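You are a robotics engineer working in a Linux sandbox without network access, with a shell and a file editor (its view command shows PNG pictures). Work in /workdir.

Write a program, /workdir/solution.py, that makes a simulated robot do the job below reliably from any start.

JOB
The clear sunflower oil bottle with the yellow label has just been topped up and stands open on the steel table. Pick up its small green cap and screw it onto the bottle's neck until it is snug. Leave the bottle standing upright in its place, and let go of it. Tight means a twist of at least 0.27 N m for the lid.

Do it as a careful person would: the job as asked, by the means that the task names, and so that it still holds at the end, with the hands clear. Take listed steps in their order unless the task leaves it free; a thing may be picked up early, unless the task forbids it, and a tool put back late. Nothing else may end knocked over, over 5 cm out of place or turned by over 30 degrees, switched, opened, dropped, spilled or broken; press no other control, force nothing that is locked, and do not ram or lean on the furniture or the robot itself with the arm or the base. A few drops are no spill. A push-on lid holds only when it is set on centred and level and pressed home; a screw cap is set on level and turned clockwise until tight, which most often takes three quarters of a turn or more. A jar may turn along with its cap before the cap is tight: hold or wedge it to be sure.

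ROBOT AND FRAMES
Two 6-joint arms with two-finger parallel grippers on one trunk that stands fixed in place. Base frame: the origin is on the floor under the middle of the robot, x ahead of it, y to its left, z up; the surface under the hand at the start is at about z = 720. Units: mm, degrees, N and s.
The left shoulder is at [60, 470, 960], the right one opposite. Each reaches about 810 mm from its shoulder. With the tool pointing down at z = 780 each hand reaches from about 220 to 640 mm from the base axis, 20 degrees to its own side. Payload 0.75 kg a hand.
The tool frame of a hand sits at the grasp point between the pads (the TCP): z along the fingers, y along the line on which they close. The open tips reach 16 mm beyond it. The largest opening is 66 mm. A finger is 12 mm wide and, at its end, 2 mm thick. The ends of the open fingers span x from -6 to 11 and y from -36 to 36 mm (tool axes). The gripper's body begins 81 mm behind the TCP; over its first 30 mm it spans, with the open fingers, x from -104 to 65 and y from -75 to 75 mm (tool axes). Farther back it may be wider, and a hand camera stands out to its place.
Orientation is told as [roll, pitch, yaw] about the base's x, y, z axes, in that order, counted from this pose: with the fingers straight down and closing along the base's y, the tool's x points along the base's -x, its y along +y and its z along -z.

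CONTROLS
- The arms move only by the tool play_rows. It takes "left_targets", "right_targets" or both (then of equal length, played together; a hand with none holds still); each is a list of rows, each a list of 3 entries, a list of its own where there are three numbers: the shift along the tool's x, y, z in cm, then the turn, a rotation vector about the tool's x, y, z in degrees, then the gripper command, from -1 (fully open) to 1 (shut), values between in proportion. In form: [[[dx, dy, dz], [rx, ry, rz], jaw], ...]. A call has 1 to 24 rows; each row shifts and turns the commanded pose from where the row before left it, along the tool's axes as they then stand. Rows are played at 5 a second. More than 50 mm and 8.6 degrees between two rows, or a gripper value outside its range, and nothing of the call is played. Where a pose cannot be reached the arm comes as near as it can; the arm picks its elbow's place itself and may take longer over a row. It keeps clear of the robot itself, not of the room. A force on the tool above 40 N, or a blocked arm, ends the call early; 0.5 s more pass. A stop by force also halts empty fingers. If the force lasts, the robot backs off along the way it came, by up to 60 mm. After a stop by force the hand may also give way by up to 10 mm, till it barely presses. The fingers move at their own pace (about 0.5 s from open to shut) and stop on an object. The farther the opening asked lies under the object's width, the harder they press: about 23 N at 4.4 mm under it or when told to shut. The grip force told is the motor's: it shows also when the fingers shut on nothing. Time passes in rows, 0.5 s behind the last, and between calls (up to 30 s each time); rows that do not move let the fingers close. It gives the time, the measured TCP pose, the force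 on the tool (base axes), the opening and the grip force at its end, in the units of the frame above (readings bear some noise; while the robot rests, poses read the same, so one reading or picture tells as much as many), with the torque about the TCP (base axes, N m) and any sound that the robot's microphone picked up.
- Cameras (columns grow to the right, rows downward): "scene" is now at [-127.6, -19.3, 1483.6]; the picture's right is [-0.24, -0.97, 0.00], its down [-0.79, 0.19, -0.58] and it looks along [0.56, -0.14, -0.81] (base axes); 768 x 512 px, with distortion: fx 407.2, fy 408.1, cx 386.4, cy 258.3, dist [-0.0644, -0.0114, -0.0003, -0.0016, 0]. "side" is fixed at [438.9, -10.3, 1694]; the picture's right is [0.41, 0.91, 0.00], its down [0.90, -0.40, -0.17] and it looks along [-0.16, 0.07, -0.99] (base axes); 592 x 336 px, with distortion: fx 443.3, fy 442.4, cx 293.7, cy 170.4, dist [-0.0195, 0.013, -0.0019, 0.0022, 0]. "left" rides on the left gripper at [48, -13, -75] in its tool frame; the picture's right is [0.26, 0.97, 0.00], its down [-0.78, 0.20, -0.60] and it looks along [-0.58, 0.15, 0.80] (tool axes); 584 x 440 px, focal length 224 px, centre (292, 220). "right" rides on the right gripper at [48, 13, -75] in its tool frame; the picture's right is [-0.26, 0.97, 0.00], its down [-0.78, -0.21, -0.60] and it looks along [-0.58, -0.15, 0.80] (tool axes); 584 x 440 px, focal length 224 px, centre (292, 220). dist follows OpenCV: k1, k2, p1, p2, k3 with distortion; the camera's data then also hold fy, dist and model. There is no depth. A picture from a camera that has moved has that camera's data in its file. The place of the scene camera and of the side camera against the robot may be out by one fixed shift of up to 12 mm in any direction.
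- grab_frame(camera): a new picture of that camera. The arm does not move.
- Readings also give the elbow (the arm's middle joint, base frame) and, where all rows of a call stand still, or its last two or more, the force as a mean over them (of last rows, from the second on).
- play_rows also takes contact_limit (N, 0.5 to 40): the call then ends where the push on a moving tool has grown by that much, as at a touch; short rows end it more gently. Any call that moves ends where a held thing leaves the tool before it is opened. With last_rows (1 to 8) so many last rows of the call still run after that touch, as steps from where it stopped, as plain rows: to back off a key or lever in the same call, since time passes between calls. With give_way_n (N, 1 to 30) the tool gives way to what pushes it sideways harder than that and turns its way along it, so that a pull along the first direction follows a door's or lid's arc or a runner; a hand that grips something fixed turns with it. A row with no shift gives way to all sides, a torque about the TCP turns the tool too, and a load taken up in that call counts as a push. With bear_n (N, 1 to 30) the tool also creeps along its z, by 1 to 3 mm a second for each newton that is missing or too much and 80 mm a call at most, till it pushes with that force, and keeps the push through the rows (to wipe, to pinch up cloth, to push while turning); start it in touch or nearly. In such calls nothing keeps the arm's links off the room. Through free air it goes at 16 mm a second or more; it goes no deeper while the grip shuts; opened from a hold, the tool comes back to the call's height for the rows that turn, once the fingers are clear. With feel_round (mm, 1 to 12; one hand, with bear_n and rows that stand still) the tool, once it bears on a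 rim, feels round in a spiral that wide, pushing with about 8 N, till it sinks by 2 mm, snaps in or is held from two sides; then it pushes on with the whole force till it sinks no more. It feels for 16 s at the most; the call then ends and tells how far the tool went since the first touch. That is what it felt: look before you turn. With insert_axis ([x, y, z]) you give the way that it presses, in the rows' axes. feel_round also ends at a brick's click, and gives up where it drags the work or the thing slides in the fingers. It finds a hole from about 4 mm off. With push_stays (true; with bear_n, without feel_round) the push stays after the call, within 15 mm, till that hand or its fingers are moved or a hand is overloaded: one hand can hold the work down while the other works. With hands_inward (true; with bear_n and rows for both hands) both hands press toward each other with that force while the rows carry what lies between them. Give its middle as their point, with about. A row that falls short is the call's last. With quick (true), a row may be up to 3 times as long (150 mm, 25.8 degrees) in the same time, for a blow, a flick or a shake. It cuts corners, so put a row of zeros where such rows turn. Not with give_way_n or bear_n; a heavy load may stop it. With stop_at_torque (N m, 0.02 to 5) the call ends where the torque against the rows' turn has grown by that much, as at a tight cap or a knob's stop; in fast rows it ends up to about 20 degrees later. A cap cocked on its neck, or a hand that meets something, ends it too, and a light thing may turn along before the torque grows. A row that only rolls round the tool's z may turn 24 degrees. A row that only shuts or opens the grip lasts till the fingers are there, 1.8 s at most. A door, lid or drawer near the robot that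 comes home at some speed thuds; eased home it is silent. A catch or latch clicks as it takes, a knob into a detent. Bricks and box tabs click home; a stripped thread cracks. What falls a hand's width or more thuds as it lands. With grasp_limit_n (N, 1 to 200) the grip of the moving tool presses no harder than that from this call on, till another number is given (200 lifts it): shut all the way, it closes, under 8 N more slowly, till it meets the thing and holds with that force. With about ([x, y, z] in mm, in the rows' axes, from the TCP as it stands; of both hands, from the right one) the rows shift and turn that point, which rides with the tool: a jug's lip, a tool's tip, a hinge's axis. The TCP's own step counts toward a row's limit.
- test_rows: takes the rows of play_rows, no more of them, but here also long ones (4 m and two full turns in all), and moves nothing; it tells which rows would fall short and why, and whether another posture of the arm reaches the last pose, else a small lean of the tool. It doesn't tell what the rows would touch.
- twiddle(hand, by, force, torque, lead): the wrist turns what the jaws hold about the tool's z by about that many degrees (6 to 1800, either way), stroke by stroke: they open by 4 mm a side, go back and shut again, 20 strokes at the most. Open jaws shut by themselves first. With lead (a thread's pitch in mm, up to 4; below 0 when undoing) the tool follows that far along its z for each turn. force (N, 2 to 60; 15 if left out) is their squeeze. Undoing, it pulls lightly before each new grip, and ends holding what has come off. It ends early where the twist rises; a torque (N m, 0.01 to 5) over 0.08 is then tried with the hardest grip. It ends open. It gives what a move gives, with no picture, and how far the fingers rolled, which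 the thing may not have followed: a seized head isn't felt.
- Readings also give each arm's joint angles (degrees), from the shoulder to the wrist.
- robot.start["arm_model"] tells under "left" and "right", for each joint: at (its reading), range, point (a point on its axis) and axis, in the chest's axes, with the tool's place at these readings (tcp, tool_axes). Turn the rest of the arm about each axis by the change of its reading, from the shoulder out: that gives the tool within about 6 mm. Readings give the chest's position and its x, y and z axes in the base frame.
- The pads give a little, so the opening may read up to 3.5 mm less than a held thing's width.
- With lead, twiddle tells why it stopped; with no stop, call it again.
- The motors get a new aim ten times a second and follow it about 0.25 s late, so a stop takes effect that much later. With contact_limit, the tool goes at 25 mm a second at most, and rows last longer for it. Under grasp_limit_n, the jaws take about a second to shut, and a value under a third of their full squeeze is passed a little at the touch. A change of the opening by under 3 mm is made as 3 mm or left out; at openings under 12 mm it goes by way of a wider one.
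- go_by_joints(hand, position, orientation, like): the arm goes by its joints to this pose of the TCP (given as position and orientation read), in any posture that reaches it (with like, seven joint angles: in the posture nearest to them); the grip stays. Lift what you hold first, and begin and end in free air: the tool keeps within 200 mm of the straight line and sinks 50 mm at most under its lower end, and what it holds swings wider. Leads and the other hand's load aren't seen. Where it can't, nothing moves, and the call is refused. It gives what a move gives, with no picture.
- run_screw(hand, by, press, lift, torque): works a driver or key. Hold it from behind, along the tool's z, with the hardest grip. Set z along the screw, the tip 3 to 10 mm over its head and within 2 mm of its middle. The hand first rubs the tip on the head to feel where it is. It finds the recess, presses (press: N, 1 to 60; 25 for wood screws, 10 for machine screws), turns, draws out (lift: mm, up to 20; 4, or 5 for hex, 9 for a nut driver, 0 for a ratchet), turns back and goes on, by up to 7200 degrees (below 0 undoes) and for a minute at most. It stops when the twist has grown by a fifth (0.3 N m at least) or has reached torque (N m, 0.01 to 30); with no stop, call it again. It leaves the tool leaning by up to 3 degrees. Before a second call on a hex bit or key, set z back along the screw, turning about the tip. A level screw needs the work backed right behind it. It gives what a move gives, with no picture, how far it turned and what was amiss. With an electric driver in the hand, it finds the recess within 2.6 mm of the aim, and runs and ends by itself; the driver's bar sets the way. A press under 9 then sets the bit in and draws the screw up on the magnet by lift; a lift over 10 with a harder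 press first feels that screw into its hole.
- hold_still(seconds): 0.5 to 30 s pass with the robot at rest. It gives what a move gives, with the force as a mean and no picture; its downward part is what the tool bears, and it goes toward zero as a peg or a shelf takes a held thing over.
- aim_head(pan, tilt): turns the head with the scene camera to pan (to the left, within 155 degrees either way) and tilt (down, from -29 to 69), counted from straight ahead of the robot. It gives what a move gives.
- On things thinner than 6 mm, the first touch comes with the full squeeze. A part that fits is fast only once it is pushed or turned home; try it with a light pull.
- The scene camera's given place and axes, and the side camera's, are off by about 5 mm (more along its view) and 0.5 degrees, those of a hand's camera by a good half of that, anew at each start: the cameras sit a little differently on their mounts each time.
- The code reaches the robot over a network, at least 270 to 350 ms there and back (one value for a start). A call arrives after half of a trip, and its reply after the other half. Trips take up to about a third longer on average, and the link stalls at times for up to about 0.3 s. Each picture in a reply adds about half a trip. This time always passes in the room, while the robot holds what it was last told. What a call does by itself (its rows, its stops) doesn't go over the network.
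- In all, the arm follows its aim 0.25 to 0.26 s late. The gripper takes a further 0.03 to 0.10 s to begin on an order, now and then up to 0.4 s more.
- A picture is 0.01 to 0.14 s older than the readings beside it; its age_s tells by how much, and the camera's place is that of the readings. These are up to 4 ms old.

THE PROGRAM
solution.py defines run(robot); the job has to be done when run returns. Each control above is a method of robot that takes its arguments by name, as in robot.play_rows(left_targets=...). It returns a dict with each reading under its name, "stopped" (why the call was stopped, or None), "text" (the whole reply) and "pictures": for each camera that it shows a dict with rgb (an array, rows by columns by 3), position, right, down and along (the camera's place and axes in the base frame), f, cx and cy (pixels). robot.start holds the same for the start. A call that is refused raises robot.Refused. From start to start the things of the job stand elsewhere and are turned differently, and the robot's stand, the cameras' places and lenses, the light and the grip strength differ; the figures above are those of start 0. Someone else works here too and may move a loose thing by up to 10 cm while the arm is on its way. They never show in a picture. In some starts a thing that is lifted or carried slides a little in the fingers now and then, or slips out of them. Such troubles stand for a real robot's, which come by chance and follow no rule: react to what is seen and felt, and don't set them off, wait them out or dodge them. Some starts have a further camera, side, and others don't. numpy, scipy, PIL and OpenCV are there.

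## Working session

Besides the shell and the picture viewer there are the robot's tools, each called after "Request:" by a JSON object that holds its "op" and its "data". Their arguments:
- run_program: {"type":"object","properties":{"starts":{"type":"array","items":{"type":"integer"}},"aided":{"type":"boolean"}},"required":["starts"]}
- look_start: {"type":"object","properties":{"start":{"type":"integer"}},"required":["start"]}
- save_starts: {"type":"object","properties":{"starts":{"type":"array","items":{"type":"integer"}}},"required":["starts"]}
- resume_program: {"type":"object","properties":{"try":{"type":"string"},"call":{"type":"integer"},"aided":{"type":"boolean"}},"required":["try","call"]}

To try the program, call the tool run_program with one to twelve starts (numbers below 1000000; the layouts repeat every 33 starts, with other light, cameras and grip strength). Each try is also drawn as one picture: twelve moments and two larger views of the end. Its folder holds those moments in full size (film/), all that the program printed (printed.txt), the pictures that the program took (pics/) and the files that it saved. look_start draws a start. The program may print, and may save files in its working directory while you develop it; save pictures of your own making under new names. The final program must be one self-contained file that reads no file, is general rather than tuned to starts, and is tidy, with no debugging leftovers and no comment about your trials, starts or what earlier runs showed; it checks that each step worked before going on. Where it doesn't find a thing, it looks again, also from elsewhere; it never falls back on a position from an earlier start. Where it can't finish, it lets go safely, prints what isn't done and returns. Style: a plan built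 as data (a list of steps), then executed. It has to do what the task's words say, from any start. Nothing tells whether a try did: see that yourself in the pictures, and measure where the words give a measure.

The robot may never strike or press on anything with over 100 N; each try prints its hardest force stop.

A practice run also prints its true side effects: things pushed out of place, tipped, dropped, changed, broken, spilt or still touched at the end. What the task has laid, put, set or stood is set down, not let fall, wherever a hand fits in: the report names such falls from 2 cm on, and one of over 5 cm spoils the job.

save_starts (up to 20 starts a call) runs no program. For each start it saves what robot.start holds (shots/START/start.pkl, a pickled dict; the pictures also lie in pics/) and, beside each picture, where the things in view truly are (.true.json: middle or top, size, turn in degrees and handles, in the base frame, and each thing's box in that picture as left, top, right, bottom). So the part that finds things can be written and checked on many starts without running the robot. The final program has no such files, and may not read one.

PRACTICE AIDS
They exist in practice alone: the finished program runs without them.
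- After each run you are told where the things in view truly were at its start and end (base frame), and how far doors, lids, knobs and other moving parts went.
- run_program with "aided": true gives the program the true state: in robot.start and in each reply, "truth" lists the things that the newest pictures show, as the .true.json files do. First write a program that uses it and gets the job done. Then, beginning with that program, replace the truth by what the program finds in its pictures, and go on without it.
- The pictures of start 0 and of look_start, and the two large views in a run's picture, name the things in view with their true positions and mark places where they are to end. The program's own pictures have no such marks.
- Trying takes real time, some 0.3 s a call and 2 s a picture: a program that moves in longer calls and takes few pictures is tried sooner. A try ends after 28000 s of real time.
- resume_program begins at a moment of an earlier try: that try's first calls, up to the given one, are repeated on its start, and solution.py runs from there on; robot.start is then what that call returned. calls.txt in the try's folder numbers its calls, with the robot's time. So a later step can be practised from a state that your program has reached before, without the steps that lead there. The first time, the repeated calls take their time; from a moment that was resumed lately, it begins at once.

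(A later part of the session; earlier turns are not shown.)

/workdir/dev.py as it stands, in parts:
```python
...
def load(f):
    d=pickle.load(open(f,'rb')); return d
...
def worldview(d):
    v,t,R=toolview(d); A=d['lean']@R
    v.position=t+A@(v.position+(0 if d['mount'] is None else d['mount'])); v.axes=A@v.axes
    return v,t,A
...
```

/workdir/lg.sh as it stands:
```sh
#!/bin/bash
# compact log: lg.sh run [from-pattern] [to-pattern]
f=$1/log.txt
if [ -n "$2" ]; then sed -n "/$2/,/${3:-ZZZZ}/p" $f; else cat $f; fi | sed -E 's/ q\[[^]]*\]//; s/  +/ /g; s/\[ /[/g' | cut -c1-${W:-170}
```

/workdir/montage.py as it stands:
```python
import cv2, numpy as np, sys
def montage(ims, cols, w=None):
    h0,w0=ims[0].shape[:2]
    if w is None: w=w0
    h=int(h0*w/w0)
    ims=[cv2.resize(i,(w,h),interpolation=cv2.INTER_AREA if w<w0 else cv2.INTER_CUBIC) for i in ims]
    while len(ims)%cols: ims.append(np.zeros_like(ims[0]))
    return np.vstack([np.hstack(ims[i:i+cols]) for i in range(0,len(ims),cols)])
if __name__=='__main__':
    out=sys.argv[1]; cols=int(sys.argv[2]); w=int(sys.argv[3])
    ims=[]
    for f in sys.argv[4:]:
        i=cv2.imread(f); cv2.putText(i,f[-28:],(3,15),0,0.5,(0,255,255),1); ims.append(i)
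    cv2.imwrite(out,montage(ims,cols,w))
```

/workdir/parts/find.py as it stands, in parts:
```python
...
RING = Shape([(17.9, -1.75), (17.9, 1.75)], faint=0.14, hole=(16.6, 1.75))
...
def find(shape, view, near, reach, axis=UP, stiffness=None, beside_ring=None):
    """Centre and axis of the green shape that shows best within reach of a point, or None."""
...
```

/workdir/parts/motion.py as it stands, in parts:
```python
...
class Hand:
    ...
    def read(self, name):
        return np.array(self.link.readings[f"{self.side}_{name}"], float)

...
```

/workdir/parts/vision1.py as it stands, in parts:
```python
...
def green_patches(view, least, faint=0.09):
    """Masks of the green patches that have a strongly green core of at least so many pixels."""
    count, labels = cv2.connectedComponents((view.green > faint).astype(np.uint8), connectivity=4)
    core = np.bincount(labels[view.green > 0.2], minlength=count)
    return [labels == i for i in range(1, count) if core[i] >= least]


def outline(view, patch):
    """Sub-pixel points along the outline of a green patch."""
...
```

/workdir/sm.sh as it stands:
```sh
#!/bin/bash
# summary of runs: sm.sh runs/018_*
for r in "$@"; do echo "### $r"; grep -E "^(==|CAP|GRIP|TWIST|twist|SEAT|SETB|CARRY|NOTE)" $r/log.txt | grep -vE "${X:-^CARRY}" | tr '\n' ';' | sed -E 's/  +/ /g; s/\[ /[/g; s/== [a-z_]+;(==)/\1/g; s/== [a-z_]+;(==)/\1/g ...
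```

Request:
{"op": "run_program", "data": {"starts": [1,2,3,4,6,7,8,9,10,11,12,13], "aided": true}}

```text
start 1: the program ran to its end; ended at 265 s after 142 calls; force stops 0; side effects: none; picture: runs/018_start1/film.png
truly, at the start (base frame, mm): lid middle [460.0, 30.0, 729.0], turned -90.0 degrees; sunflower oil bottle middle [329.0, -39.0, 856.0], turned 124.0 degrees
truly, at the end (base frame, mm): lid middle [334.0, -37.0, 988.0], turned -95.0 degrees; sunflower oil bottle middle [334.0, -37.0, 856.0], turned 119.0 degrees
truly, parts that move: kitchen scale tare button slides from 0 (shut) to 2 (open) mm: -0 at the start, -0 to -0 on the way, -0 at the end; right table drawer slides from 0 (shut) to 380 (open) mm: 0 at the start, 0 to 0 on the way, 0 at the end; middle table drawer slides from 0 (shut) to 380 (open) mm: 0 at the start, 0 to 0 on the way, 0 at the end; press plate turns from 0 (shut) to 112 (open) degrees: -0 at the start, -0 to -0 on the way, -0 at the end
Done: the cap took 0.48 N m.

start 2: the program ran to its end; ended at 260 s after 138 calls; force stops 0; side effects: none; picture: runs/018_start2/film.png
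truly, at the start (base frame, mm): lid middle [460.0, 130.0, 729.0], turned -90.0 degrees; sunflower oil bottle middle [363.0, 49.0, 856.0], turned -157.0 degrees
truly, at the end (base frame, mm): lid middle [366.0, 52.0, 988.0], turned -104.0 degrees; sunflower oil bottle middle [366.0, 52.0, 856.0], turned -158.0 degrees
truly, parts that move: middle table drawer slides from 0 (shut) to 380 (open) mm: 0 at the start, 0 to 0 on the way, 0 at the end; press plate turns from 0 (shut) to 112 (open) degrees: -0 at the start, -0 to -0 on the way, -0 at the end; kitchen scale tare button slides from 0 (shut) to 2 (open) mm: -0 at the start, -0 to -0 on the way, -0 at the end
Done: the cap took 0.53 N m.

start 3: the program ran to its end; ended at 213 s after 131 calls; force stops 0; side effects: none; picture: runs/018_start3/film.png
truly, at the start (base frame, mm): lid middle [510.0, 30.0, 729.0], turned -90.0 degrees; sunflower oil bottle middle [528.0, -194.0, 856.0], turned -146.0 degrees
truly, at the end (base frame, mm): lid middle [535.0, -192.0, 988.0], turned -126.0 degrees; sunflower oil bottle middle [535.0, -192.0, 856.0], turned -156.0 degrees
truly, parts that move: kitchen scale tare button slides from 0 (shut) to 2 (open) mm: -0 at the start, -0 to -0 on the way, -0 at the end; right table drawer slides from 0 (shut) to 380 (open) mm: 0 at the start, 0 to 0 on the way, 0 at the end; middle table drawer slides from 0 (shut) to 380 (open) mm: 0 at the start, 0 to 0 on the way, 0 at the end; press plate turns from 0 (shut) to 112 (open) degrees: -0 at the start, -0 to -0 on the way, -0 at the end
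Done: the cap took 0.51 N m.

start 4: the program ran to its end; ended at 189 s after 103 calls; force stops 0; side effects: none; picture: runs/018_start4/film.png
truly, at the start (base frame, mm): lid middle [410.0, 80.0, 729.0], turned -90.0 degrees; sunflower oil bottle middle [312.0, -49.0, 856.0], turned 172.0 degrees
truly, at the end (base frame, mm): lid middle [314.0, -47.0, 988.0], turned -99.0 degrees; sunflower oil bottle middle [314.0, -47.0, 856.0], turned 174.0 degrees
truly, parts that move: kitchen scale tare button slides from 0 (shut) to 2 (open) mm: -0 at the start, -0 to -0 on the way, -0 at the end; middle table drawer slides from 0 (shut) to 380 (open) mm: 0 at the start, 0 to 0 on the way, 0 at the end; press plate turns from 0 (shut) to 112 (open) degrees: -0 at the start, -0 to -0 on the way, -0 at the end
Done: the cap took 0.55 N m.

start 6: the program ran to its end; ended at 309 s after 171 calls; force stops 1, the hardest at 40 N; side effects: none; picture: runs/018_start6/film.png
truly, at the start (base frame, mm): lid middle [410.0, 130.0, 729.0], turned -90.0 degrees; sunflower oil bottle middle [346.0, -137.0, 856.0], turned 155.0 degrees
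truly, at the end (base frame, mm): lid middle [346.0, -130.0, 988.0], turned -99.0 degrees; sunflower oil bottle middle [346.0, -130.0, 856.0], turned 165.0 degrees
truly, parts that move: right table drawer slides from 0 (shut) to 380 (open) mm: 0 at the start, 0 to 0 on the way, 0 at the end; kitchen scale tare button slides from 0 (shut) to 2 (open) mm: -0 at the start, -0 to -0 on the way, -0 at the end; middle table drawer slides from 0 (shut) to 380 (open) mm: 0 at the start, 0 to 0 on the way, 0 at the end; press plate turns from 0 (shut) to 112 (open) degrees: -0 at the start, -0 to -0 on the way, -0 at the end
stand the bottle between the hands: the bottle has slid in the fingers
set the cap on the neck: stopped in row 4 (left hand): the force on the tool passed its limit at 40 N (the readings are from after the stop); the commanded pose is now the measured one
Done: the cap took 0.53 N m.

start 7: the program ran to its end; ended at 211 s after 111 calls; force stops 0; side effects: none; picture: runs/018_start7/film.png
truly, at the start (base frame, mm): lid middle [460.0, 130.0, 729.0], turned -90.0 degrees; sunflower oil bottle middle [277.0, 14.0, 856.0], turned -23.0 degrees
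truly, at the end (base frame, mm): lid middle [279.0, 17.0, 988.0], turned -85.0 degrees; sunflower oil bottle middle [279.0, 17.0, 856.0], turned -28.0 degrees
truly, parts that move: right table drawer slides from 0 (shut) to 380 (open) mm: 0 at the start, 0 to 0 on the way, 0 at the end; kitchen scale tare button slides from 0 (shut) to 2 (open) mm: -0 at the start, -0 to -0 on the way, -0 at the end; middle table drawer slides from 0 (shut) to 380 (open) mm: 0 at the start, 0 to 0 on the way, 0 at the end; press plate turns from 0 (shut) to 112 (open) degrees: -0 at the start, -0 to -0 on the way, -0 at the end
Done: the cap took 0.49 N m.

start 8: the program ran to its end; ended at 198 s after 113 calls; force stops 0; side effects: none; picture: runs/018_start8/film.png
truly, at the start (base frame, mm): lid middle [460.0, 80.0, 729.0], turned -90.0 degrees; sunflower oil bottle middle [288.0, -114.0, 856.0], turned 90.0 degrees
truly, at the end (base frame, mm): lid middle [294.0, -110.0, 988.0], turned -96.0 degrees; sunflower oil bottle middle [294.0, -110.0, 856.0], turned 82.0 degrees
truly, parts that move: right table drawer slides from 0 (shut) to 380 (open) mm: 0 at the start, 0 to 0 on the way, 0 at the end; kitchen scale tare button slides from 0 (shut) to 2 (open) mm: -0 at the start, -0 to -0 on the way, -0 at the end; middle table drawer slides from 0 (shut) to 380 (open) mm: 0 at the start, 0 to 0 on the way, 0 at the end; press plate turns from 0 (shut) to 112 (open) degrees: -0 at the start, -0 to -0 on the way, -0 at the end
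Done: the cap took 0.51 N m.

start 9: the program ran to its end; ended at 183 s after 113 calls; force stops 0; side effects: none; picture: runs/018_start9/film.png
truly, at the start (base frame, mm): lid middle [510.0, 130.0, 729.0], turned -90.0 degrees; sunflower oil bottle middle [418.0, -115.0, 856.0], turned 70.0 degrees
truly, at the end (base frame, mm): lid middle [423.0, -111.0, 988.0], turned -109.0 degrees; sunflower oil bottle middle [423.0, -111.0, 856.0], turned 70.0 degrees
truly, parts that move: right table drawer slides from 0 (shut) to 380 (open) mm: 0 at the start, 0 to 0 on the way, 0 at the end; kitchen scale tare button slides from 0 (shut) to 2 (open) mm: -0 at the start, -0 to -0 on the way, -0 at the end; middle table drawer slides from 0 (shut) to 380 (open) mm: 0 at the start, 0 to 0 on the way, 0 at the end; press plate turns from 0 (shut) to 112 (open) degrees: -0 at the start, -0 to -0 on the way, -0 at the end
Done: the cap took 0.50 N m.

start 10: the program ran to its end; ended at 214 s after 120 calls; force stops 0; side effects: none; picture: runs/018_start10/film.png
truly, at the start (base frame, mm): lid middle [460.0, 80.0, 729.0], turned -90.0 degrees; sunflower oil bottle middle [432.0, -140.0, 856.0], turned 132.0 degrees
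truly, at the end (base frame, mm): lid middle [436.0, -140.0, 988.0], turned -108.0 degrees; sunflower oil bottle middle [436.0, -140.0, 856.0], turned 126.0 degrees
truly, parts that move: kitchen scale tare button slides from 0 (shut) to 2 (open) mm: -0 at the start, -0 to -0 on the way, -0 at the end; right table drawer slides from 0 (shut) to 380 (open) mm: 0 at the start, 0 to 0 on the way, 0 at the end; middle table drawer slides from 0 (shut) to 380 (open) mm: 0 at the start, 0 to 0 on the way, 0 at the end; press plate turns from 0 (shut) to 112 (open) degrees: -0 at the start, -0 to -0 on the way, -0 at the end
Done: the cap took 0.50 N m.

start 11: the program ran to its end; ended at 209 s after 135 calls; force stops 0; side effects: oil was pushed out of place; picture: runs/018_start11/film.png
truly, at the start (base frame, mm): lid middle [460.0, 130.0, 729.0], turned -90.0 degrees; sunflower oil bottle middle [409.0, -62.0, 856.0], turned 12.0 degrees
truly, at the end (base frame, mm): lid middle [357.0, 300.0, 844.0], turned -91.0 degrees; sunflower oil bottle middle [305.0, 65.0, 856.0], turned 30.0 degrees; middle table drawer middle [425.0, 365.0, 592.0], slid to 0.0 (shut 0.0, open 380.0); raw arepa middle [614.0, 595.0, 731.0]; kitchen scale tare button middle [614.0, -5.0, 739.0], slid to -0.0 (shut 0.0, open 2.0); press plate middle [790.0, 320.0, 778.0], turned to -0.0 degrees (shut 0.0, open 112.0); kitchen scale middle [700.0, 50.0, 729.0], turned -90.0 degrees
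truly, parts that move: kitchen scale tare button slides from 0 (shut) to 2 (open) mm: -0 at the start, -0 to -0 on the way, -0 at the end; right table drawer slides from 0 (shut) to 380 (open) mm: 0 at the start, 0 to 0 on the way, 0 at the end; middle table drawer slides from 0 (shut) to 380 (open) mm: 0 at the start, 0 to 0 on the way, 0 at the end; press plate turns from 0 (shut) to 112 (open) degrees: -0 at the start, -0 to -0 on the way, -0 at the end
stand the bottle between the hands: the bottle is not where it was
take the bottle by its neck: the bottle is not where it was
take the bottle by its neck: the bottle is not where it was
take the bottle by its neck: the bottle is not where it was
take the bottle by its neck: the bottle is not where it was
Not done: take the bottle by its neck; find the cap; make room to reach the cap; pick up the cap; stand the bottle between the hands; bring the cap over the neck; set the cap on the neck; screw the cap tight; take the left hand away; check the cap's seat; put the bottle back in its place; let go of the bottle

start 12: the program ran to its end; ended at 230 s after 133 calls; force stops 0; side effects: none; picture: runs/018_start12/film.png
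truly, at the start (base frame, mm): lid middle [510.0, 80.0, 729.0], turned -90.0 degrees; sunflower oil bottle middle [363.0, -123.0, 856.0], turned -155.0 degrees
truly, at the end (base frame, mm): lid middle [367.0, -111.0, 988.0], turned -109.0 degrees; sunflower oil bottle middle [367.0, -111.0, 856.0], turned -165.0 degrees
truly, parts that move: right table drawer slides from 0 (shut) to 380 (open) mm: 0 at the start, 0 to 0 on the way, 0 at the end; kitchen scale tare button slides from 0 (shut) to 2 (open) mm: -0 at the start, -0 to -0 on the way, -0 at the end; middle table drawer slides from 0 (shut) to 380 (open) mm: 0 at the start, 0 to 0 on the way, 0 at the end; press plate turns from 0 (shut) to 112 (open) degrees: -0 at the start, -0 to -0 on the way, -0 at the end
Done: the cap took 0.38 N m.

start 13: the program ran to its end; ended at 222 s after 133 calls; force stops 0; side effects: none; picture: runs/018_start13/film.png
truly, at the start (base frame, mm): lid middle [460.0, 30.0, 729.0], turned -90.0 degrees; sunflower oil bottle middle [305.0, -178.0, 856.0], turned 167.0 degrees
truly, at the end (base frame, mm): lid middle [308.0, -177.0, 988.0], turned -121.0 degrees; sunflower oil bottle middle [308.0, -177.0, 856.0], turned 165.0 degrees
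truly, parts that move: right table drawer slides from 0 (shut) to 380 (open) mm: 0 at the start, 0 to 0 on the way, 0 at the end; kitchen scale tare button slides from 0 (shut) to 2 (open) mm: -0 at the start, -0 to -0 on the way, -0 at the end; middle table drawer slides from 0 (shut) to 380 (open) mm: 0 at the start, 0 to 0 on the way, 0 at the end; press plate turns from 0 (shut) to 112 (open) degrees: -0 at the start, -0 to -0 on the way, -0 at the end
stand the bottle between the hands: the bottle has slid in the fingers
Done: the cap took 0.52 N m.
```

```bash
cd /workdir; ./sm.sh runs/018_start{1,2,3,4,6,7,8,9,10,12,13} | cut -c1-420
```

```text
### runs/018_start1
== bring_bottle
== set_cap_on;CAP off [-5.6 11.6 42.5] turn [-0. 0. 0.];CAP off [1. 0.1 38.7] turn [-1. 4.7];CAP off [-1.2 0.3 34.9] turn [0.6 -0.7];CAP off [-0.6 -1.1 27.6] turn [1.1 0.8];CAP off [-1.4 -2.5 24.5] turn [-4.1 8.4];CAP off [0.2 -0.5 38.5] turn [-1.6 2.5];CAP off [-0.4 -0.2 37.7] turn [0.6 -0.7];CAP off [-0.7 -0.1 16. ] turn [0.5 -0.5]
== screw_cap;GRIP off [-0. 0.1 18.1] tilt [1.5 3.3];GRIP off [-0.2 -0.1 2.9] tilt [-0.4 0.5];GRIP off [0.1 -0.9 -0.7] tilt [0. -0.1];TWIST 0.06 at -2;TWIST -0.41 at 95 0.08 at 95 0.48 at 96
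== check_seat;SEAT (([-1.1, 0.4, 13.2]), ([0.1, -0.6,]))
== withdraw_right;
### runs/018_start2
== bring_bottle
== set_cap_on;CAP off [-34.3 8.6 44.1] turn [0. -0. 0.];CAP off [-0. 1.1 36.9] turn [4.5 -3.4];CAP off [0. 0.1 40.8] turn [0.5 0.9];CAP off [1.4 -1.3 28. ] turn [1.4 0.4];CAP off [0.9 0.6 37. ] turn [1.2 -0.4];CAP off [-1.1 -1. 16.6] turn [1.1 -0.2]
== screw_cap;GRIP off [1.6 1. 10.7] tilt [-0.1 -2.1];GRIP off [-0.6 -1. 0.8] tilt [0.3 0.5];TWIST 0.06 at -3;TWIST -0.49 at 110 0.02 at 110 0.24 at 111 0.47 at 112 0.53 at 114
== check_seat;SEAT (([-1.9, -0.2, 14.1]), ([0.2, 0.2,]))
== withdraw_right;
### runs/018_start3
== bring_bottle
== set_cap_on;CAP off [5.8 -7.7 41.1] turn [-0. 0. 0.];CAP off [0.8 1.7 37.6] turn [-3.5 2.3];CAP off [-0.5 -0.3 37.3] turn [0.3 -0.3];CAP off [-0.7 -1.5 16.9] turn [0.7 -0.5]
== screw_cap;GRIP off [-2.5 -1.5 23. ] tilt [-1.2 -0.3];GRIP off [-0.6 -0.2 1. ] tilt [0.4 -0.3];TWIST 0.06 at -3;TWIST -0.45 at 96 0.03 at 96 0.30 at 96 0.41 at 98 0.46 at 100 0.47 at 102 0.51 at 104
== check_seat;SEAT (([-1.6, 0. , 14.2]), ([-0.3, -0.5,]))
== withdraw_right;
### runs/018_start4
== bring_bottle
== set_cap_on;CAP off [-5.9 -6.4 42. ] turn [0. 0. -0.];CAP off [-0.3 0.8 36.1] turn [1.7 0.2];CAP off [-0. 0.2 15.9] turn [0.8 0.]
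== screw_cap;GRIP off [0.2 -1.3 15.7] tilt [0.2 -1.8];GRIP off [0.2 -0.9 -0.7] tilt [0.9 0.2];TWIST 0.06 at -4;TWIST -0.47 at 110 -0.07 at 110 0.45 at 110 0.47 at 112 0.55 at 114
== check_seat;SEAT (([-1.7, 0.1, 13. ]), ([-0.5, -0.2,]))
== withdraw_right;
### runs/018_start6
== bring_bottle;SETBACK the bottle has slid in the fingers
== set_cap_on;CAP off [-0.7 -11.8 45.9] turn [-0. 0. 0.];CAP off [1.6 1.1 36.8] turn [2.4 -4.2];CAP off [0.4 -1.1 37.7] turn [-0.2 0.4];CAP off [0.2 -1.1 27.5] turn [0.6 1.];CAP off [-1. -2.9 21.6] turn [-14.1 14.2];CAP off [-0.4 1.5 35.3] turn [2.4 -0.1];CAP off [-1.1 -0.5 28.2] turn [3. 0.6];CAP off [0.8 0.3 33.7] turn [-0.5 -0.2];CAP off [0.5 -1.1 27.4] turn [1. 0. -0.];CAP off [0.3 -1.8 27.2] turn [0.6 -0.1];SETB
== set_cap_on;CAP off [2.7 -1.9 27.9] turn [-0.2 0.5];CAP off [-0.6 -0.6 37.3] turn [0.4 -1.1];CAP off [-0.5 -2.1 27.5] turn [1.1 0.5];CAP off [0.2 -0.3 34.5] turn [0.1 -0.4];CAP off [-0.9 -2.4 27.5] turn [1.1 0.4];CAP off [0.5 0.1 36. ] turn [0.6 -0.2];CAP off [-0.3 -1. 15.7] turn [0.3 -0.3]
== screw_cap;GRIP off [-3.7 -2.8 25.2] tilt [-0.4 -1.7];GRIP off [0.3 1. 1.3] tilt [0.2 0.4];TWIST 0.09 at -4;TWIST -0.44 at 95 0.08 at 95 0.38 at 96 0.48 at 97 0.53 at 99
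== check_seat;SEAT (([0.9, -0.4, 13. ]), ([0.4, -0.1,]))
== withdraw_right;
### runs/018_start7
== bring_bottle
== set_cap_on;CAP off [-23.4 6.4 47.9] turn [-0. -0. 0.];CAP off [-0.4 -1.8 35.7] turn [1.1 -3.1];CAP off [-0. 0.6 37.1] turn [0.4 -0.5];CAP off [-0.3 -1.5 27.6] turn [1.4 0.8];CAP off [0.5 0.7 37.3] turn [-0.2 -0.2];CAP off [-0.8 -0.5 16.2] turn [0.9 -0.1]
== screw_cap;GRIP off [0.7 -0.9 16.1] tilt [-0.7 -1.3];GRIP off [0.3 0.7 2. ] tilt [0. -0.3];TWIST 0.08 at -3;TWIST -0.41 at 97 0.07 at 97 0.42 at 98 0.43 at 100 0.49 at 102
== check_seat;SEAT (([-0.8, 0.2, 13.9]), ([-0.1, -0.6,]))
== withdraw_right;
### runs/018_start8
== bring_bottle
== set_cap_on;CAP off [-5.3 8. 41.2] turn [0. -0. 0.];CAP off [-0.3 -0.4 37.5] turn [2.4 -2.5];CAP off [0.8 -0.3 37.6] turn [-0.2 0.1];CAP off [-0.4 -2. 16.4] turn [0.8 -0.6]
== screw_cap;GRIP off [-2.6 -3.5 10.2] tilt [-2.1 -3.6];GRIP off [0.1 -0. -0.2] tilt [-0.9 -3.5];TWIST 0.06 at -2;TWIST -0.42 at 98 0.11 at 98 0.26 at 99 0.31 at 100 0.42 at 102 0.44 at 104 0.44 at 106 0.51 at 108
== check_seat;SEAT (([-1.3, -0. , 13.3]), ([0.2, 0. ,]))
== withdraw_right;
### runs/018_start9
== bring_bottle
== set_cap_on;CAP off [3.5 5.6 41.5] turn [0.1 -1.3];CAP off [-0. -0.4 36.5] turn [0.7 -0.7];CAP off [-0.3 -0.7 16.6] turn [0.4 -0.5]
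== screw_cap;GRIP off [-3.1 -1.6 16. ] tilt [-1. -0.3];GRIP off [0.9 -0.3 -0.6] tilt [0.3 -0.1];TWIST -0.00 at -3;TWIST -0.43 at 95 0.11 at 95 0.46 at 95 0.50 at 97
== check_seat;SEAT (([-0.9, -0. , 13.9]), ([-0.2, -0.7,]))
== withdraw_right;
### runs/018_start10
== bring_bottle
== set_cap_on;CAP off [-13. 2.7 45.7] turn [0. -0. 0.];CAP off [-0.4 -0.4 35.4] turn [1.6 -1.9];CAP off [-0.6 -2.2 27.5] turn [0.3 0.4];CAP off [-0. 1. 36.5] turn [0.3 -0.3];CAP off [-0.1 -0.3 16.2] turn [0.5 -0.4]
== screw_cap;GRIP off [1.4 -0.8 15.2] tilt [0.8 -0.9];GRIP off [0.5 1.2 1.6] tilt [0.5 -0.5];TWIST 0.10 at -4;TWIST -0.38 at 95 0.08 at 95 0.41 at 96 0.50 at 98
== check_seat;SEAT (([-0.7, 1.3, 13.5]), ([0. , -0.2,]))
== withdraw_right;
### runs/018_start12
== bring_bottle
== set_cap_on;CAP off [3.1 -11.7 46. ] turn [-0. 0. 0.];CAP off [0.1 -0.8 38.4] turn [0.3 2.9];CAP off [0.1 -0. 36.8] turn [-0.7 2.];CAP off [-0.6 -0.7 16.5] turn [1. -0.5]
== screw_cap;GRIP off [0.1 0. 2.9] tilt [0.2 1.1];GRIP off [-0.3 0.3 1. ] tilt [-0.1 -0.6];TWIST 0.09 at -3;TWIST -0.39 at 95 0.15 at 95 0.38 at 96 0.34 at 98 0.38 at 100 0.31 at 102 0.27 at 104 0.38 at 106
== check_seat;SEAT (([1. , 2.3, 13.7]), ([-0.8, -0.6,]))
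== withdraw_right;
### runs/018_start13
== bring_bottle;SETBACK the bottle has slid in the fingers
== set_cap_on;CAP off [-6.8 -1.5 40.2] turn [1. 5.1];CAP off [-0.7 0.5 34. ] turn [-1.3 0.1];CAP off [-0.4 -0.7 16.2] turn [-0.1 -0.3]
== screw_cap;GRIP off [-1.7 -1. 5.9] tilt [1.5 3.];GRIP off [0.2 0.7 0.2] tilt [0.2 0.4];TWIST 0.09 at -3;TWIST -0.43 at 113 0.05 at 113 0.29 at 114 0.41 at 116 0.46 at 118 0.45 at 120 0.52 at 122
== check_seat;SEAT (([-1.4, 0.3, 13.2]), ([-0.6, 0. ,]))
== withdraw_right;
```

```bash
cd /workdir && W=150 ./lg.sh runs/018_start11 "== bring_bottle" | grep -v TEXT | head -60
```

```text
== bring_bottle
 #34 t56.6 pr right=3 r p[406.5 -73.2 963.3] F[4.8 8. -16.6] T[0.33 -0.31 -0.1 ] gap 31.9/27.3 
 #35 t58.4 pr right=5 r p[382. -45.6 965.9] F[-1.5 -3.1 -17.3] T[0.21 -0.36 -0.09] gap 31.9/27.4 
 #36 s12_right_bring_bottle.pkl [('lid', [357.0, 300.0, 844.0], -90.0, 2), ('sun', [384.0, -36.0, 860.0], 18.0, 1)]
CARRY in_hand [10.4 -0.6 6.4] lift 2.8
 #37 t60.7 pr right=4 r p[358.4 -15.9 979.3] F[-4.2 -8.7 -7.9] T[0.17 -0.21 -0.28] gap 31.9/27.1 
 #38 s13_right_bring_bottle.pkl [('lid', [357.0, 300.0, 844.0], -90.0, 2), ('sun', [361.0, -3.0, 873.0], 22.0, 2)]
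CARRY in_hand [10.9 -0.8 5.3] lift 17.0
 #39 t63.1 pr right=5 r p[334.8 14.6 981.8] F[-4.3 -14.5 -1.7] T[0.18 -0.18 -0.29] gap 31.9/27.5 
 #40 s14_right_bring_bottle.pkl [('lid', [357.0, 300.0, 844.0], -90.0, 2), ('sun', [335.0, 28.0, 875.0], 26.0, 2)]
CARRY in_hand [10.1 -1.2 5.3] lift 18.6
 #41 t65.7 pr right=5 r p[310.7 47.1 973.7] F[-5.3 -14.5 -0.7] T[0.23 -0.18 -0.3 ] gap 31.9/27.1 
 #42 s15_right_bring_bottle.pkl [('lid', [357.0, 300.0, 844.0], -90.0, 2), ('sun', [310.0, 58.0, 867.0], 30.0, 1)]
CARRY in_hand [9.2 -1.1 5.9] lift 9.5
 #43 t67.3 pr right=1 r p[303.1 54.2 974.8] F[-3.5 -16.5 -2.3] T[0.26 -0.3 -0.11] gap 31.9/26.9 
 #44 s16_right_bring_bottle.pkl [('lid', [357.0, 301.0, 844.0], -90.0, 2), ('sun', [303.0, 65.0, 868.0], 30.0, 1)]
CARRY in_hand [9.4 -0.4 6.2] lift 10.8
 #45 t69.9 pr right=6 r p[303.6 55.4 963.2] F[-2.8 -13.6 4.3] T[-0.33 0.47 0.13] gap 31.7/26.9 
 #46 t72.1 pr right=17 contact_limit=7 r p[305.4 56.2 962.8] F[0.2 -3.3 -2.4] T[0.42 -0.29 -0.1 ] gap 31.7/26.9 stopped in row 7 (right hand): the for
 #47 t74.2 pr right=3 r p[305.5 56.2 962.8] F[0. -0.5 0. ] T[-0.14 0.13 0.06] gap 65.7/0.1 
 #48 s17_right_bring_bottle.pkl [('lid', [357.0, 301.0, 845.0], -90.0, 2), ('sun', [305.0, 65.0, 856.0], 30.0, 0)]
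 #49 t76.5 pr right=3 r p[305.5 56.2 962.9] F[0.1 1. 1.4] T[-0.12 0.13 0.04] gap 65.7/0.1 
 #50 s18_right_bring_bottle.pkl [('lid', [357.0, 300.0, 844.0], -90.0, 2), ('sun', [305.0, 65.0, 856.0], 30.0, 0)]
 #51 t80.5 pr right=11 r p[305.7 56.3 970.4] F[1.1 1.3 5.1] T[-0.32 0.29 0.23] gap 65.7/0.0 
 #52 t83.6 pr right=11 r p[307.3 54.1 964. ] F[-0.4 -1.2 3.8] T[0.22 -0.26 -0.07] gap 65.7/0.1 
 #53 t86.6 pr right=11 r p[307.3 54.5 960.8] F[0.1 -3.6 4.3] T[0.27 -0.33 -0.13] gap 65.7/0.1 
 #54 s19_right_bring_bottle.pkl [('lid', [357.0, 300.0, 844.0], -90.0, 2), ('sun', [305.0, 65.0, 856.0], 30.0, 0)]
 #55 s20_right_bring_bottle.pkl [('lid', [357.0, 300.0, 844.0], -90.0, 2), ('sun', [305.0, 65.0, 856.0], 30.0, 0)]
 #56 s21_right_bring_bottle.pkl [('lid', [357.0, 300.0, 844.0], -90.0, 2), ('sun', [305.0, 65.0, 856.0], 30.0, 0)]
 #57 t90.6 pr right=3 r p[307.1 54.7 959.5] F[0.2 -1.8 3.7] T[0.26 -0.22 -0.09] gap 65.7/0.1 
 #58 t92.7 pr right=6 r p[251.1 1.3 968.7] F[4. 11.3 -9.4] T[-0.33 0.29 0.27] gap 65.7/0.1 
 #59 t94.7 pr right=6 r p[250.5 1.4 1117.5] F[-1.2 1.8 -9. ] T[0.17 -0.22 -0.26] gap 65.7/0.1 
SETBACK the bottle is not where it was
== find_bottle
 #60 t96.1 aim_head pan=0 tilt=52 
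 #61 s22_scene_find_bottle.pkl [('lid', [357.0, 300.0, 844.0], -90.0, 2), ('sun', [305.0, 65.0, 856.0], 30.0, 0)]
== reach_for_bottle
 #62 t97.9 go_by_joints hand=right r p[242.4 3.1 1105.1] F[2.2 1.7 6.9] T[-0.19 0.29 0.26] gap 65.7/0.2 
 #63 s23_right_reach_for_bottle.pkl [('lid', [357.0, 300.0, 844.0], -90.0, 2), ('sun', [305.0, 65.0, 856.0], 30.0, 0)]
 #64 t100.2 pr right=3 r p[247.3 -3.2 1036.7] F[-0.9 2.9 7.2] T[-0.29 0.34 0.21] gap 65.7/0.1 
 #65 s24_right_reach_for_bottle.pkl [('lid', [357.0, 300.0, 844.0], -90.0, 2), ('sun', [305.0, 65.0, 856.0], 30.0, 0)]
 #66 t102.2 pr right=2 r p[250.6 -4. 982.8] F[-0.9 3.6 6.4] T[-0.27 0.3 0.07] gap 65.7/0.1 
== grip_neck
 #67 t103.7 pr right=3 r p[250.6 -4.5 981.4] F[0.1 2.6 6.4] T[-0.34 0.36 0.07] gap 65.7/0.0 
 #68 s25_right_grip_neck.pkl [('lid', [357.0, 300.0, 844.0], -90.0, 2), ('sun', [305.0, 65.0, 856.0], 30.0, 0)]
 #69 t107.9 pr right=12 r p[277.4 19.3 960.9] F[1.6 2.1 5.4] T[-0.25 0.13 0.14] gap 65.7/0.0 
 #70 s26_right_grip_neck.pkl [('lid', [357.0, 300.0, 844.0], -90.0, 2), ('sun', [305.0, 65.0, 856.0], 30.0, 0)]
 #71 t112.2 pr right=13 r p[307.9 52.9 962.3] F[1.9 2.4 5.7] T[-0.31 0.29 0.23] gap 65.7/0.0 
 #72 s27_right_grip_neck.pkl [('lid', [357.0, 300.0, 844.0], -90.0, 2), ('sun', [305.0, 65.0, 856.0], 30.0, 0)]
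 #73 s28_right_grip_neck.pkl [('lid', [357.0, 300.0, 844.0], -90.0, 2), ('sun', [305.0, 65.0, 856.0], 30.0, 0)]
 #74 s29_right_grip_neck.pkl [('lid', [357.0, 300.0, 844.0], -90.0, 2), ('sun', [305.0, 65.0, 856.0], 30.0, 0)]
 #75 t116.3 pr right=3 r p[307.4 52.4 960.9] F[0.9 0.1 4.3] T[-0.28 0.15 0.18] gap 65.7/0.0 
 #76 t118.3 pr right=6 r p[250.8 -1.9 971.2] F[3.7 12.8 -9.2] T[-0.28 0.27 0.29] gap 65.7/0.0 
 #77 t120.2 pr right=5 r p[250.5 0.6 1115.1] F[0. 1.2 -8.3] T[0.15 -0.25 -0.3 ] gap 65.7/0.1 
SETBACK the bottle is not where it was
== find_bottle
 #78 t121.5 aim_head pan=0 tilt=52 
 #79 s30_scene_find_bottle.pkl [('lid', [357.0, 300.0, 844.0], -90.0, 2), ('sun', [305.0, 65.0, 856.0], 30.0, 0)]
== reach_for_bottle
 #80 t123.2 go_by_joints hand=right r p[242.7 3. 1105.6] F[2.1 1.2 6.4] T[-0.18 0.27 0.21] gap 65.7/0.1 
```

```bash
cd /workdir && cat > t_ring.py <<'EOF'
exec(open('dev.py').read())
ims=[]
for f in sys.argv[1:]:
    d=load(f); v,t,A=worldview(d); near=t+A@np.array([10.5,0,7])
    ps=green_patches(v,12,RING.faint)
    r=find(RING,v,near,40)
    print(f,len(ps),[int(p.sum()) for p in ps],r and (r[0]-t)@A,find.score)
    im=(255*np.clip(v.rgb/255,0,1)**.7).astype(np.uint8)[...,::-1].copy()
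    im=cv2.resize(im[110:330,150:440],None,fx=2,fy=2,interpolation=cv2.INTER_CUBIC)
    for p in ps:
        for q in outline(v,p): cv2.circle(im,tuple(((q-[150,110])*2).astype(int).tolist()),0,(0,0,255),-1)
    ims.append(im)
while len(ims)%3: ims.append(ims[0]*0)
cv2.imwrite('viz/a.png',np.vstack([np.hstack(ims[i:i+3]) for i in range(0,len(ims),3)]))
EOF
python t_ring.py runs/018_start11/s{07,17,18,19,20,27}_right*
```

```text
runs/018_start11/s07_right_grip_neck.pkl 2 [1083, 368] [10.2  0.4  6.7] 1.6236263758506113
runs/018_start11/s17_right_bring_bottle.pkl 2 [1120, 254] [9.6 2.6 6.3] 1.459357270676946
runs/018_start11/s18_right_bring_bottle.pkl 2 [1114, 250] [9.4 2.4 6.6] 1.503635168370513
runs/018_start11/s19_right_bring_bottle.pkl 2 [1163, 255] None 1.0
runs/018_start11/s20_right_bring_bottle.pkl 2 [1174, 257] None 1.0
runs/018_start11/s27_right_grip_neck.pkl 2 [1102, 236] None 1.0
```

View /workdir/viz/a.png

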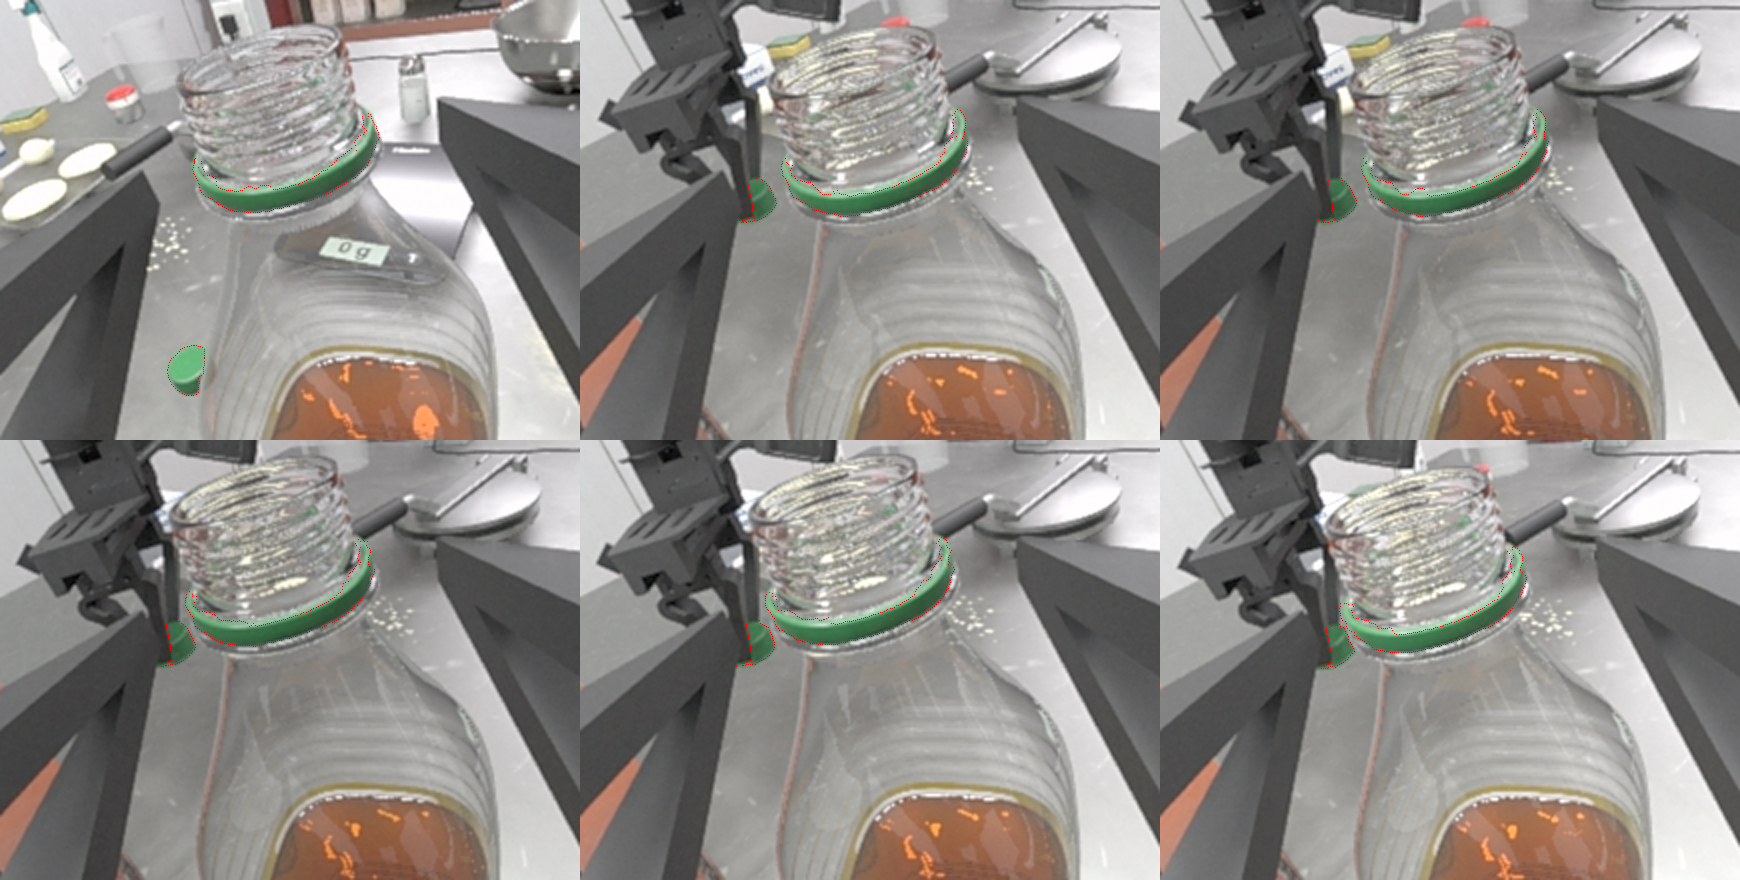

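```bash
cd /workdir && for s in 6 13; do W=140 ./lg.sh runs/018_start$s "== bring_bottle" "== bring_cap" | grep -v TEXT | sed -E "s/\('lid'[^)]*\), //" | head -26; done; for s in 1 2 6 7 10; do W=140 ./lg.sh runs/018_start$s "== set_cap_on" "== screw" | grep -B2 -E "CAP off.* (27|28|16|15)\." | grep -v pkl | grep -v "^--" | cut -c1-100; done; for s in 1 2 3 4 6 7 8 9 10 12 13; do echo -n "$s: "; grep -E " r p.*gap 3" runs/018_start$s/log.txt | head -1 | grep -oE "gap [0-9./]*" | tr '\n' ' '; done
```

```text
== bring_bottle
 #34 t59.1 pr right=3 r p[338.6 -149.8 984.6] F[0.9 1. -12.4] T[0.11 -0.38 0.02] gap 29.6/21.0 
 #35 t60.7 pr right=4 r p[333.4 -117.4 992.4] F[-0.9 -12.3 9.4] T[-0.5 0.18 0.04] gap 29.4/21.0 
 #36 s11_right_bring_bottle.pkl [('sun', [341.0, -120.0, 859.0], 161.0, 5)]
CARRY in_hand [-11.9 -2.1 3.9] lift -0.5
SETBACK the bottle has slid in the fingers
== bring_bottle
 #37 t63.3 pr right=6 r p[332.7 -112.9 991.9] F[-2. -11.4 20.5] T[-0.67 0.07 -0.12] gap 29.8/21.3 
 #38 t65.1 pr right=17 contact_limit=7 r p[332.8 -112.6 992.1] F[0.7 1.1 -4.1] T[0.05 -0.4 0.03] gap 29.6/21.0 stopped in row 5 (right hand)
 #39 t67.1 pr right=3 r p[333.7 -112.9 990.8] F[0.1 -2. -2. ] T[0.12 -0.32 -0.02] gap 65.8/0.2 
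 #40 s12_right_bring_bottle.pkl [('sun', [346.0, -126.0, 858.0], 162.0, 2)]
 #41 t69.4 pr right=3 r p[333.7 -112.7 990.8] F[-0.5 -1.8 -2.7] T[0.11 -0.28 0.01] gap 65.8/0.3 
 #42 s13_right_bring_bottle.pkl [('sun', [346.0, -126.0, 858.0], 162.0, 2)]
 #43 t71.6 pr right=2 r p[297. -135. 983.8] F[5.5 11.5 -9.7] T[-0.21 0.19 0.19] gap 65.6/0.0 
 #44 t74.4 pr right=10 r p[295.3 -154.9 983.3] F[3.5 3. 7.3] T[-0.24 0.28 0.12] gap 65.6/0.0 
 #45 t77.2 pr right=10 r p[298.1 -155.4 970.3] F[2.9 -1.2 6.8] T[-0.11 0.24 0.21] gap 65.6/0.2 
 #46 s14_right_bring_bottle.pkl [('sun', [346.0, -131.0, 856.0], 162.0, 0)]
 #47 t81.3 pr right=12 r p[337.6 -142. 972.6] F[2.3 2.7 6.7] T[-0.14 0.27 0.11] gap 65.6/0.0 
 #48 t84.4 pr right=11 r p[336.3 -143.1 968.9] F[2.2 3.5 6.3] T[-0.19 0.24 0.05] gap 65.6/0.1 
 #49 s15_right_bring_bottle.pkl [('sun', [346.0, -131.0, 856.0], 162.0, 0)]
 #50 t87.0 pr right=3 r p[335.9 -142.8 968.5] F[0.2 3.8 4.9] T[-0.21 0.27 -0.03] gap 34.0/20.8 
 #51 t88.4 pr right=3 r p[336.8 -145.1 975.8] F[3.4 4.8 -19.9] T[0.18 -0.28 0.03] gap 32.9/21.6 
 #52 t90.1 pr right=4 r p[327.5 -110.3 987.6] F[-4.3 -11.9 -0.9] T[0.14 -0.03 -0.11] gap 32.8/21.2 
 #53 s16_right_bring_bottle.pkl [('sun', [340.0, -99.0, 874.0], 164.0, 2)]
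CARRY in_hand [11.2 -1.2 8.5] lift 17.7
 #54 t92.3 pr right=4 r p[319.6 -73.5 980.3] F[-5. -13.1 -1.4] T[0.23 -0.17 -0.2 ] gap 32.8/21.5 
== bring_bottle
 #35 t59.8 pr right=3 r p[294.4 -178.5 982.9] F[-0.6 1.7 -12.8] T[0.22 -0.33 -0.02] gap 32.6/0.0 
 #36 t61.6 pr right=5 r p[297.5 -143.1 983.4] F[-4.1 -12.3 2.7] T[0.11 -0.26 -0.28] gap 28.5/32.9 
 #37 s12_right_bring_bottle.pkl [('sun', [303.0, -148.0, 857.0], 177.0, 1)]
CARRY in_hand [-8.4 -1.5 2.9] lift -1.4
SETBACK the bottle has slid in the fingers
== bring_bottle
 #38 t64.2 pr right=6 r p[298.5 -140.1 983.3] F[-2. -12. 23.5] T[-0.68 0.22 -0.07] gap 28.2/32.9 
 #39 t65.9 pr right=17 contact_limit=7 r p[299.3 -139.7 983. ] F[-0.4 -1.7 -2.5] T[0.24 -0.44 0.03] gap 28.2/32.6 stopped in row 5 (right ha
 #40 t67.9 pr right=3 r p[299.4 -139.7 983. ] F[0.9 -2.5 3.2] T[-0.24 0.26 0.15] gap 65.9/0.0 
 #41 s13_right_bring_bottle.pkl [('sun', [304.0, -152.0, 856.0], 178.0, 0)]
 #42 t70.2 pr right=3 r p[299.4 -139.6 983.2] F[0.6 -1.9 2.6] T[-0.2 0.21 0.13] gap 65.9/0.1 
 #43 s14_right_bring_bottle.pkl [('sun', [304.0, -152.0, 856.0], 178.0, 0)]
 #44 t73.9 pr right=10 r p[293.5 -151.1 972.7] F[2.2 2.3 6.7] T[-0.09 0.02 0.08] gap 65.9/0.0 
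 #45 t76.6 pr right=10 r p[293.2 -151.5 965.8] F[3.3 2.9 5.6] T[-0.09 0.08 0.15] gap 65.9/0.1 
 #46 s15_right_bring_bottle.pkl [('sun', [304.0, -152.0, 856.0], 178.0, 0)]
 #47 t79.1 pr right=3 r p[293. -151.9 965.3] F[2.5 1. 4.1] T[-0.01 -0.03 0.19] gap 32.6/33.1 
 #48 t80.5 pr right=3 r p[292.7 -154. 975.8] F[3.4 4.5 -20.9] T[0.21 -0.35 -0.01] gap 32.0/31.0 
 #49 t82.1 pr right=4 r p[294.9 -118.4 983.5] F[-4.5 -11.7 -1.9] T[0.24 -0.29 -0.3 ] gap 31.7/30.1 
 #50 s16_right_bring_bottle.pkl [('sun', [306.0, -117.0, 872.0], 176.0, 0)]
CARRY in_hand [6.6 -0.7 9.3] lift 13.3
 #51 t84.3 pr right=4 r p[298.2 -78.6 979.5] F[-4. -12.8 -1.4] T[0.32 -0.19 -0.31] gap 31.7/30.0 
 #52 s17_right_bring_bottle.pkl [('sun', [308.0, -79.0, 868.0], 178.0, 1)]
CARRY in_hand [6.9 -0.7 9.1] lift 9.5
 #53 t86.5 pr right=4 r p[300.6 -39.2 978.4] F[-3.9 -13. -1.3] T[0.24 -0.1 -0.23] gap 31.7/30.1 
 #54 s18_right_bring_bottle.pkl [('sun', [311.0, -41.0, 866.0], -180.0, 1)]
 #88 t161.8 pr left=14 l p[310. 43.1 1015.8] F[8.3 -8.3 22. ] T[0.71 -0.03 -0.11] gap 34.8/31.1 
CAP off [-0.6 -1.1 27.6] turn [1.1 0.8 -0. ]
 #101 t193.4 pr left=16 l p[313.3 46. 1003.7] F[5. -3.7 9.3] T[0.53 -0.18 -0.18] gap 34.8/31.3 
CAP off [-0.7 -0.1 16. ] turn [0.5 -0.5 0. ]
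 #92 t168.3 pr left=18 l p[341.5 51.1 1013.2] F[10.6 -13.5 25.2] T[0.54 0.34 -0.01] gap 35.0/33.1 
CAP off [1.4 -1.3 28. ] turn [1.4 0.4 -0. ]
 #99 t186.3 pr left=16 l p[339. 51.4 1001.6] F[10.8 -17.3 17.6] T[0.73 0.45 0. ] gap 35.0/32.9 
CAP off [-1.1 -1. 16.6] turn [1.1 -0.2 0. ]
 #87 t148.6 pr left=16 l p[306.7 53.6 1013.7] F[7. -13.3 25.8] T[0.78 0.22 0.08] gap 35.0/21.0 
CAP off [0.2 -1.1 27.5] turn [0.6 1. -0. ]
 #95 t166.6 pr left=15 l p[309.1 55.6 1015.6] F[10.5 -10.2 24.7] T[0.73 0.2 -0.16] gap 35.0/21.2 
CAP off [-1.1 -0.5 28.2] turn [3. 0.6 -0. ]
 #103 t186.9 pr left=14 l p[310.5 54.8 1017.3] F[10.6 -10.2 24.1] T[0.81 0.23 -0.11] gap 35.0/21.1 
CAP off [0.5 -1.1 27.4] turn [1. 0. -0.]
 #105 t190.1 pr left=9 l p[309.9 54.4 1016.3] F[11.1 -10.7 33.1] T[0.83 0.22 -0.12] gap 35.2/20.8 
CAP off [0.3 -1.8 27.2] turn [0.6 -0.1 0. ]
CAP off [2.7 -1.9 27.9] turn [-0.2 0.5 0. ]
 TEXT stops so far: 1, the hardest at 40 N
CAP off [-0.5 -2.1 27.5] turn [1.1 0.5 -0. ]
 TEXT stops so far: 1, the hardest at 40 N
CAP off [-0.9 -2.4 27.5] turn [1.1 0.4 -0. ]
 TEXT stops so far: 1, the hardest at 40 N
CAP off [-0.3 -1. 15.7] turn [0.3 -0.3 0. ]
 #67 t129.1 pr left=16 l p[324.3 55. 1010.8] F[8.8 -14.5 24.4] T[0.73 0.12 0.01] gap 35.1/33.3 
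CAP off [-0.3 -1.5 27.6] turn [1.4 0.8 -0. ]
 #73 t144.3 pr left=16 l p[324.1 56.1 999.1] F[11.3 -17.4 17.1] T[0.71 0.3 -0.01] gap 35.1/32.6 
CAP off [-0.8 -0.5 16.2] turn [0.9 -0.1 0. ]
 #69 t126.5 pr left=15 l p[321.8 52.4 1009.1] F[8.7 -13.2 24.2] T[0.51 0.34 -0.04] gap 34.8/31.1 
CAP off [-0.6 -2.2 27.5] turn [0.3 0.4 -0. ]
 #76 t144.5 pr left=16 l p[322.3 54.3 997.5] F[10.6 -14.3 16.4] T[0.29 0.15 0.01] gap 34.8/31.3 
CAP off [-0.1 -0.3 16.2] turn [0.5 -0.4 0. ]
1: gap 33.0/33.0 2: gap 31.8/32.8 3: gap 32.3/32.9 4: gap 32.5/33.5 6: gap 35.0/21.2 7: gap 32.5/33.3 8: gap 32.7/33.0 9: gap 32.0/32.8 10: gap 32.2/32.0 12: gap 32.7/24.0 13: gap 32.3/33.1 
```

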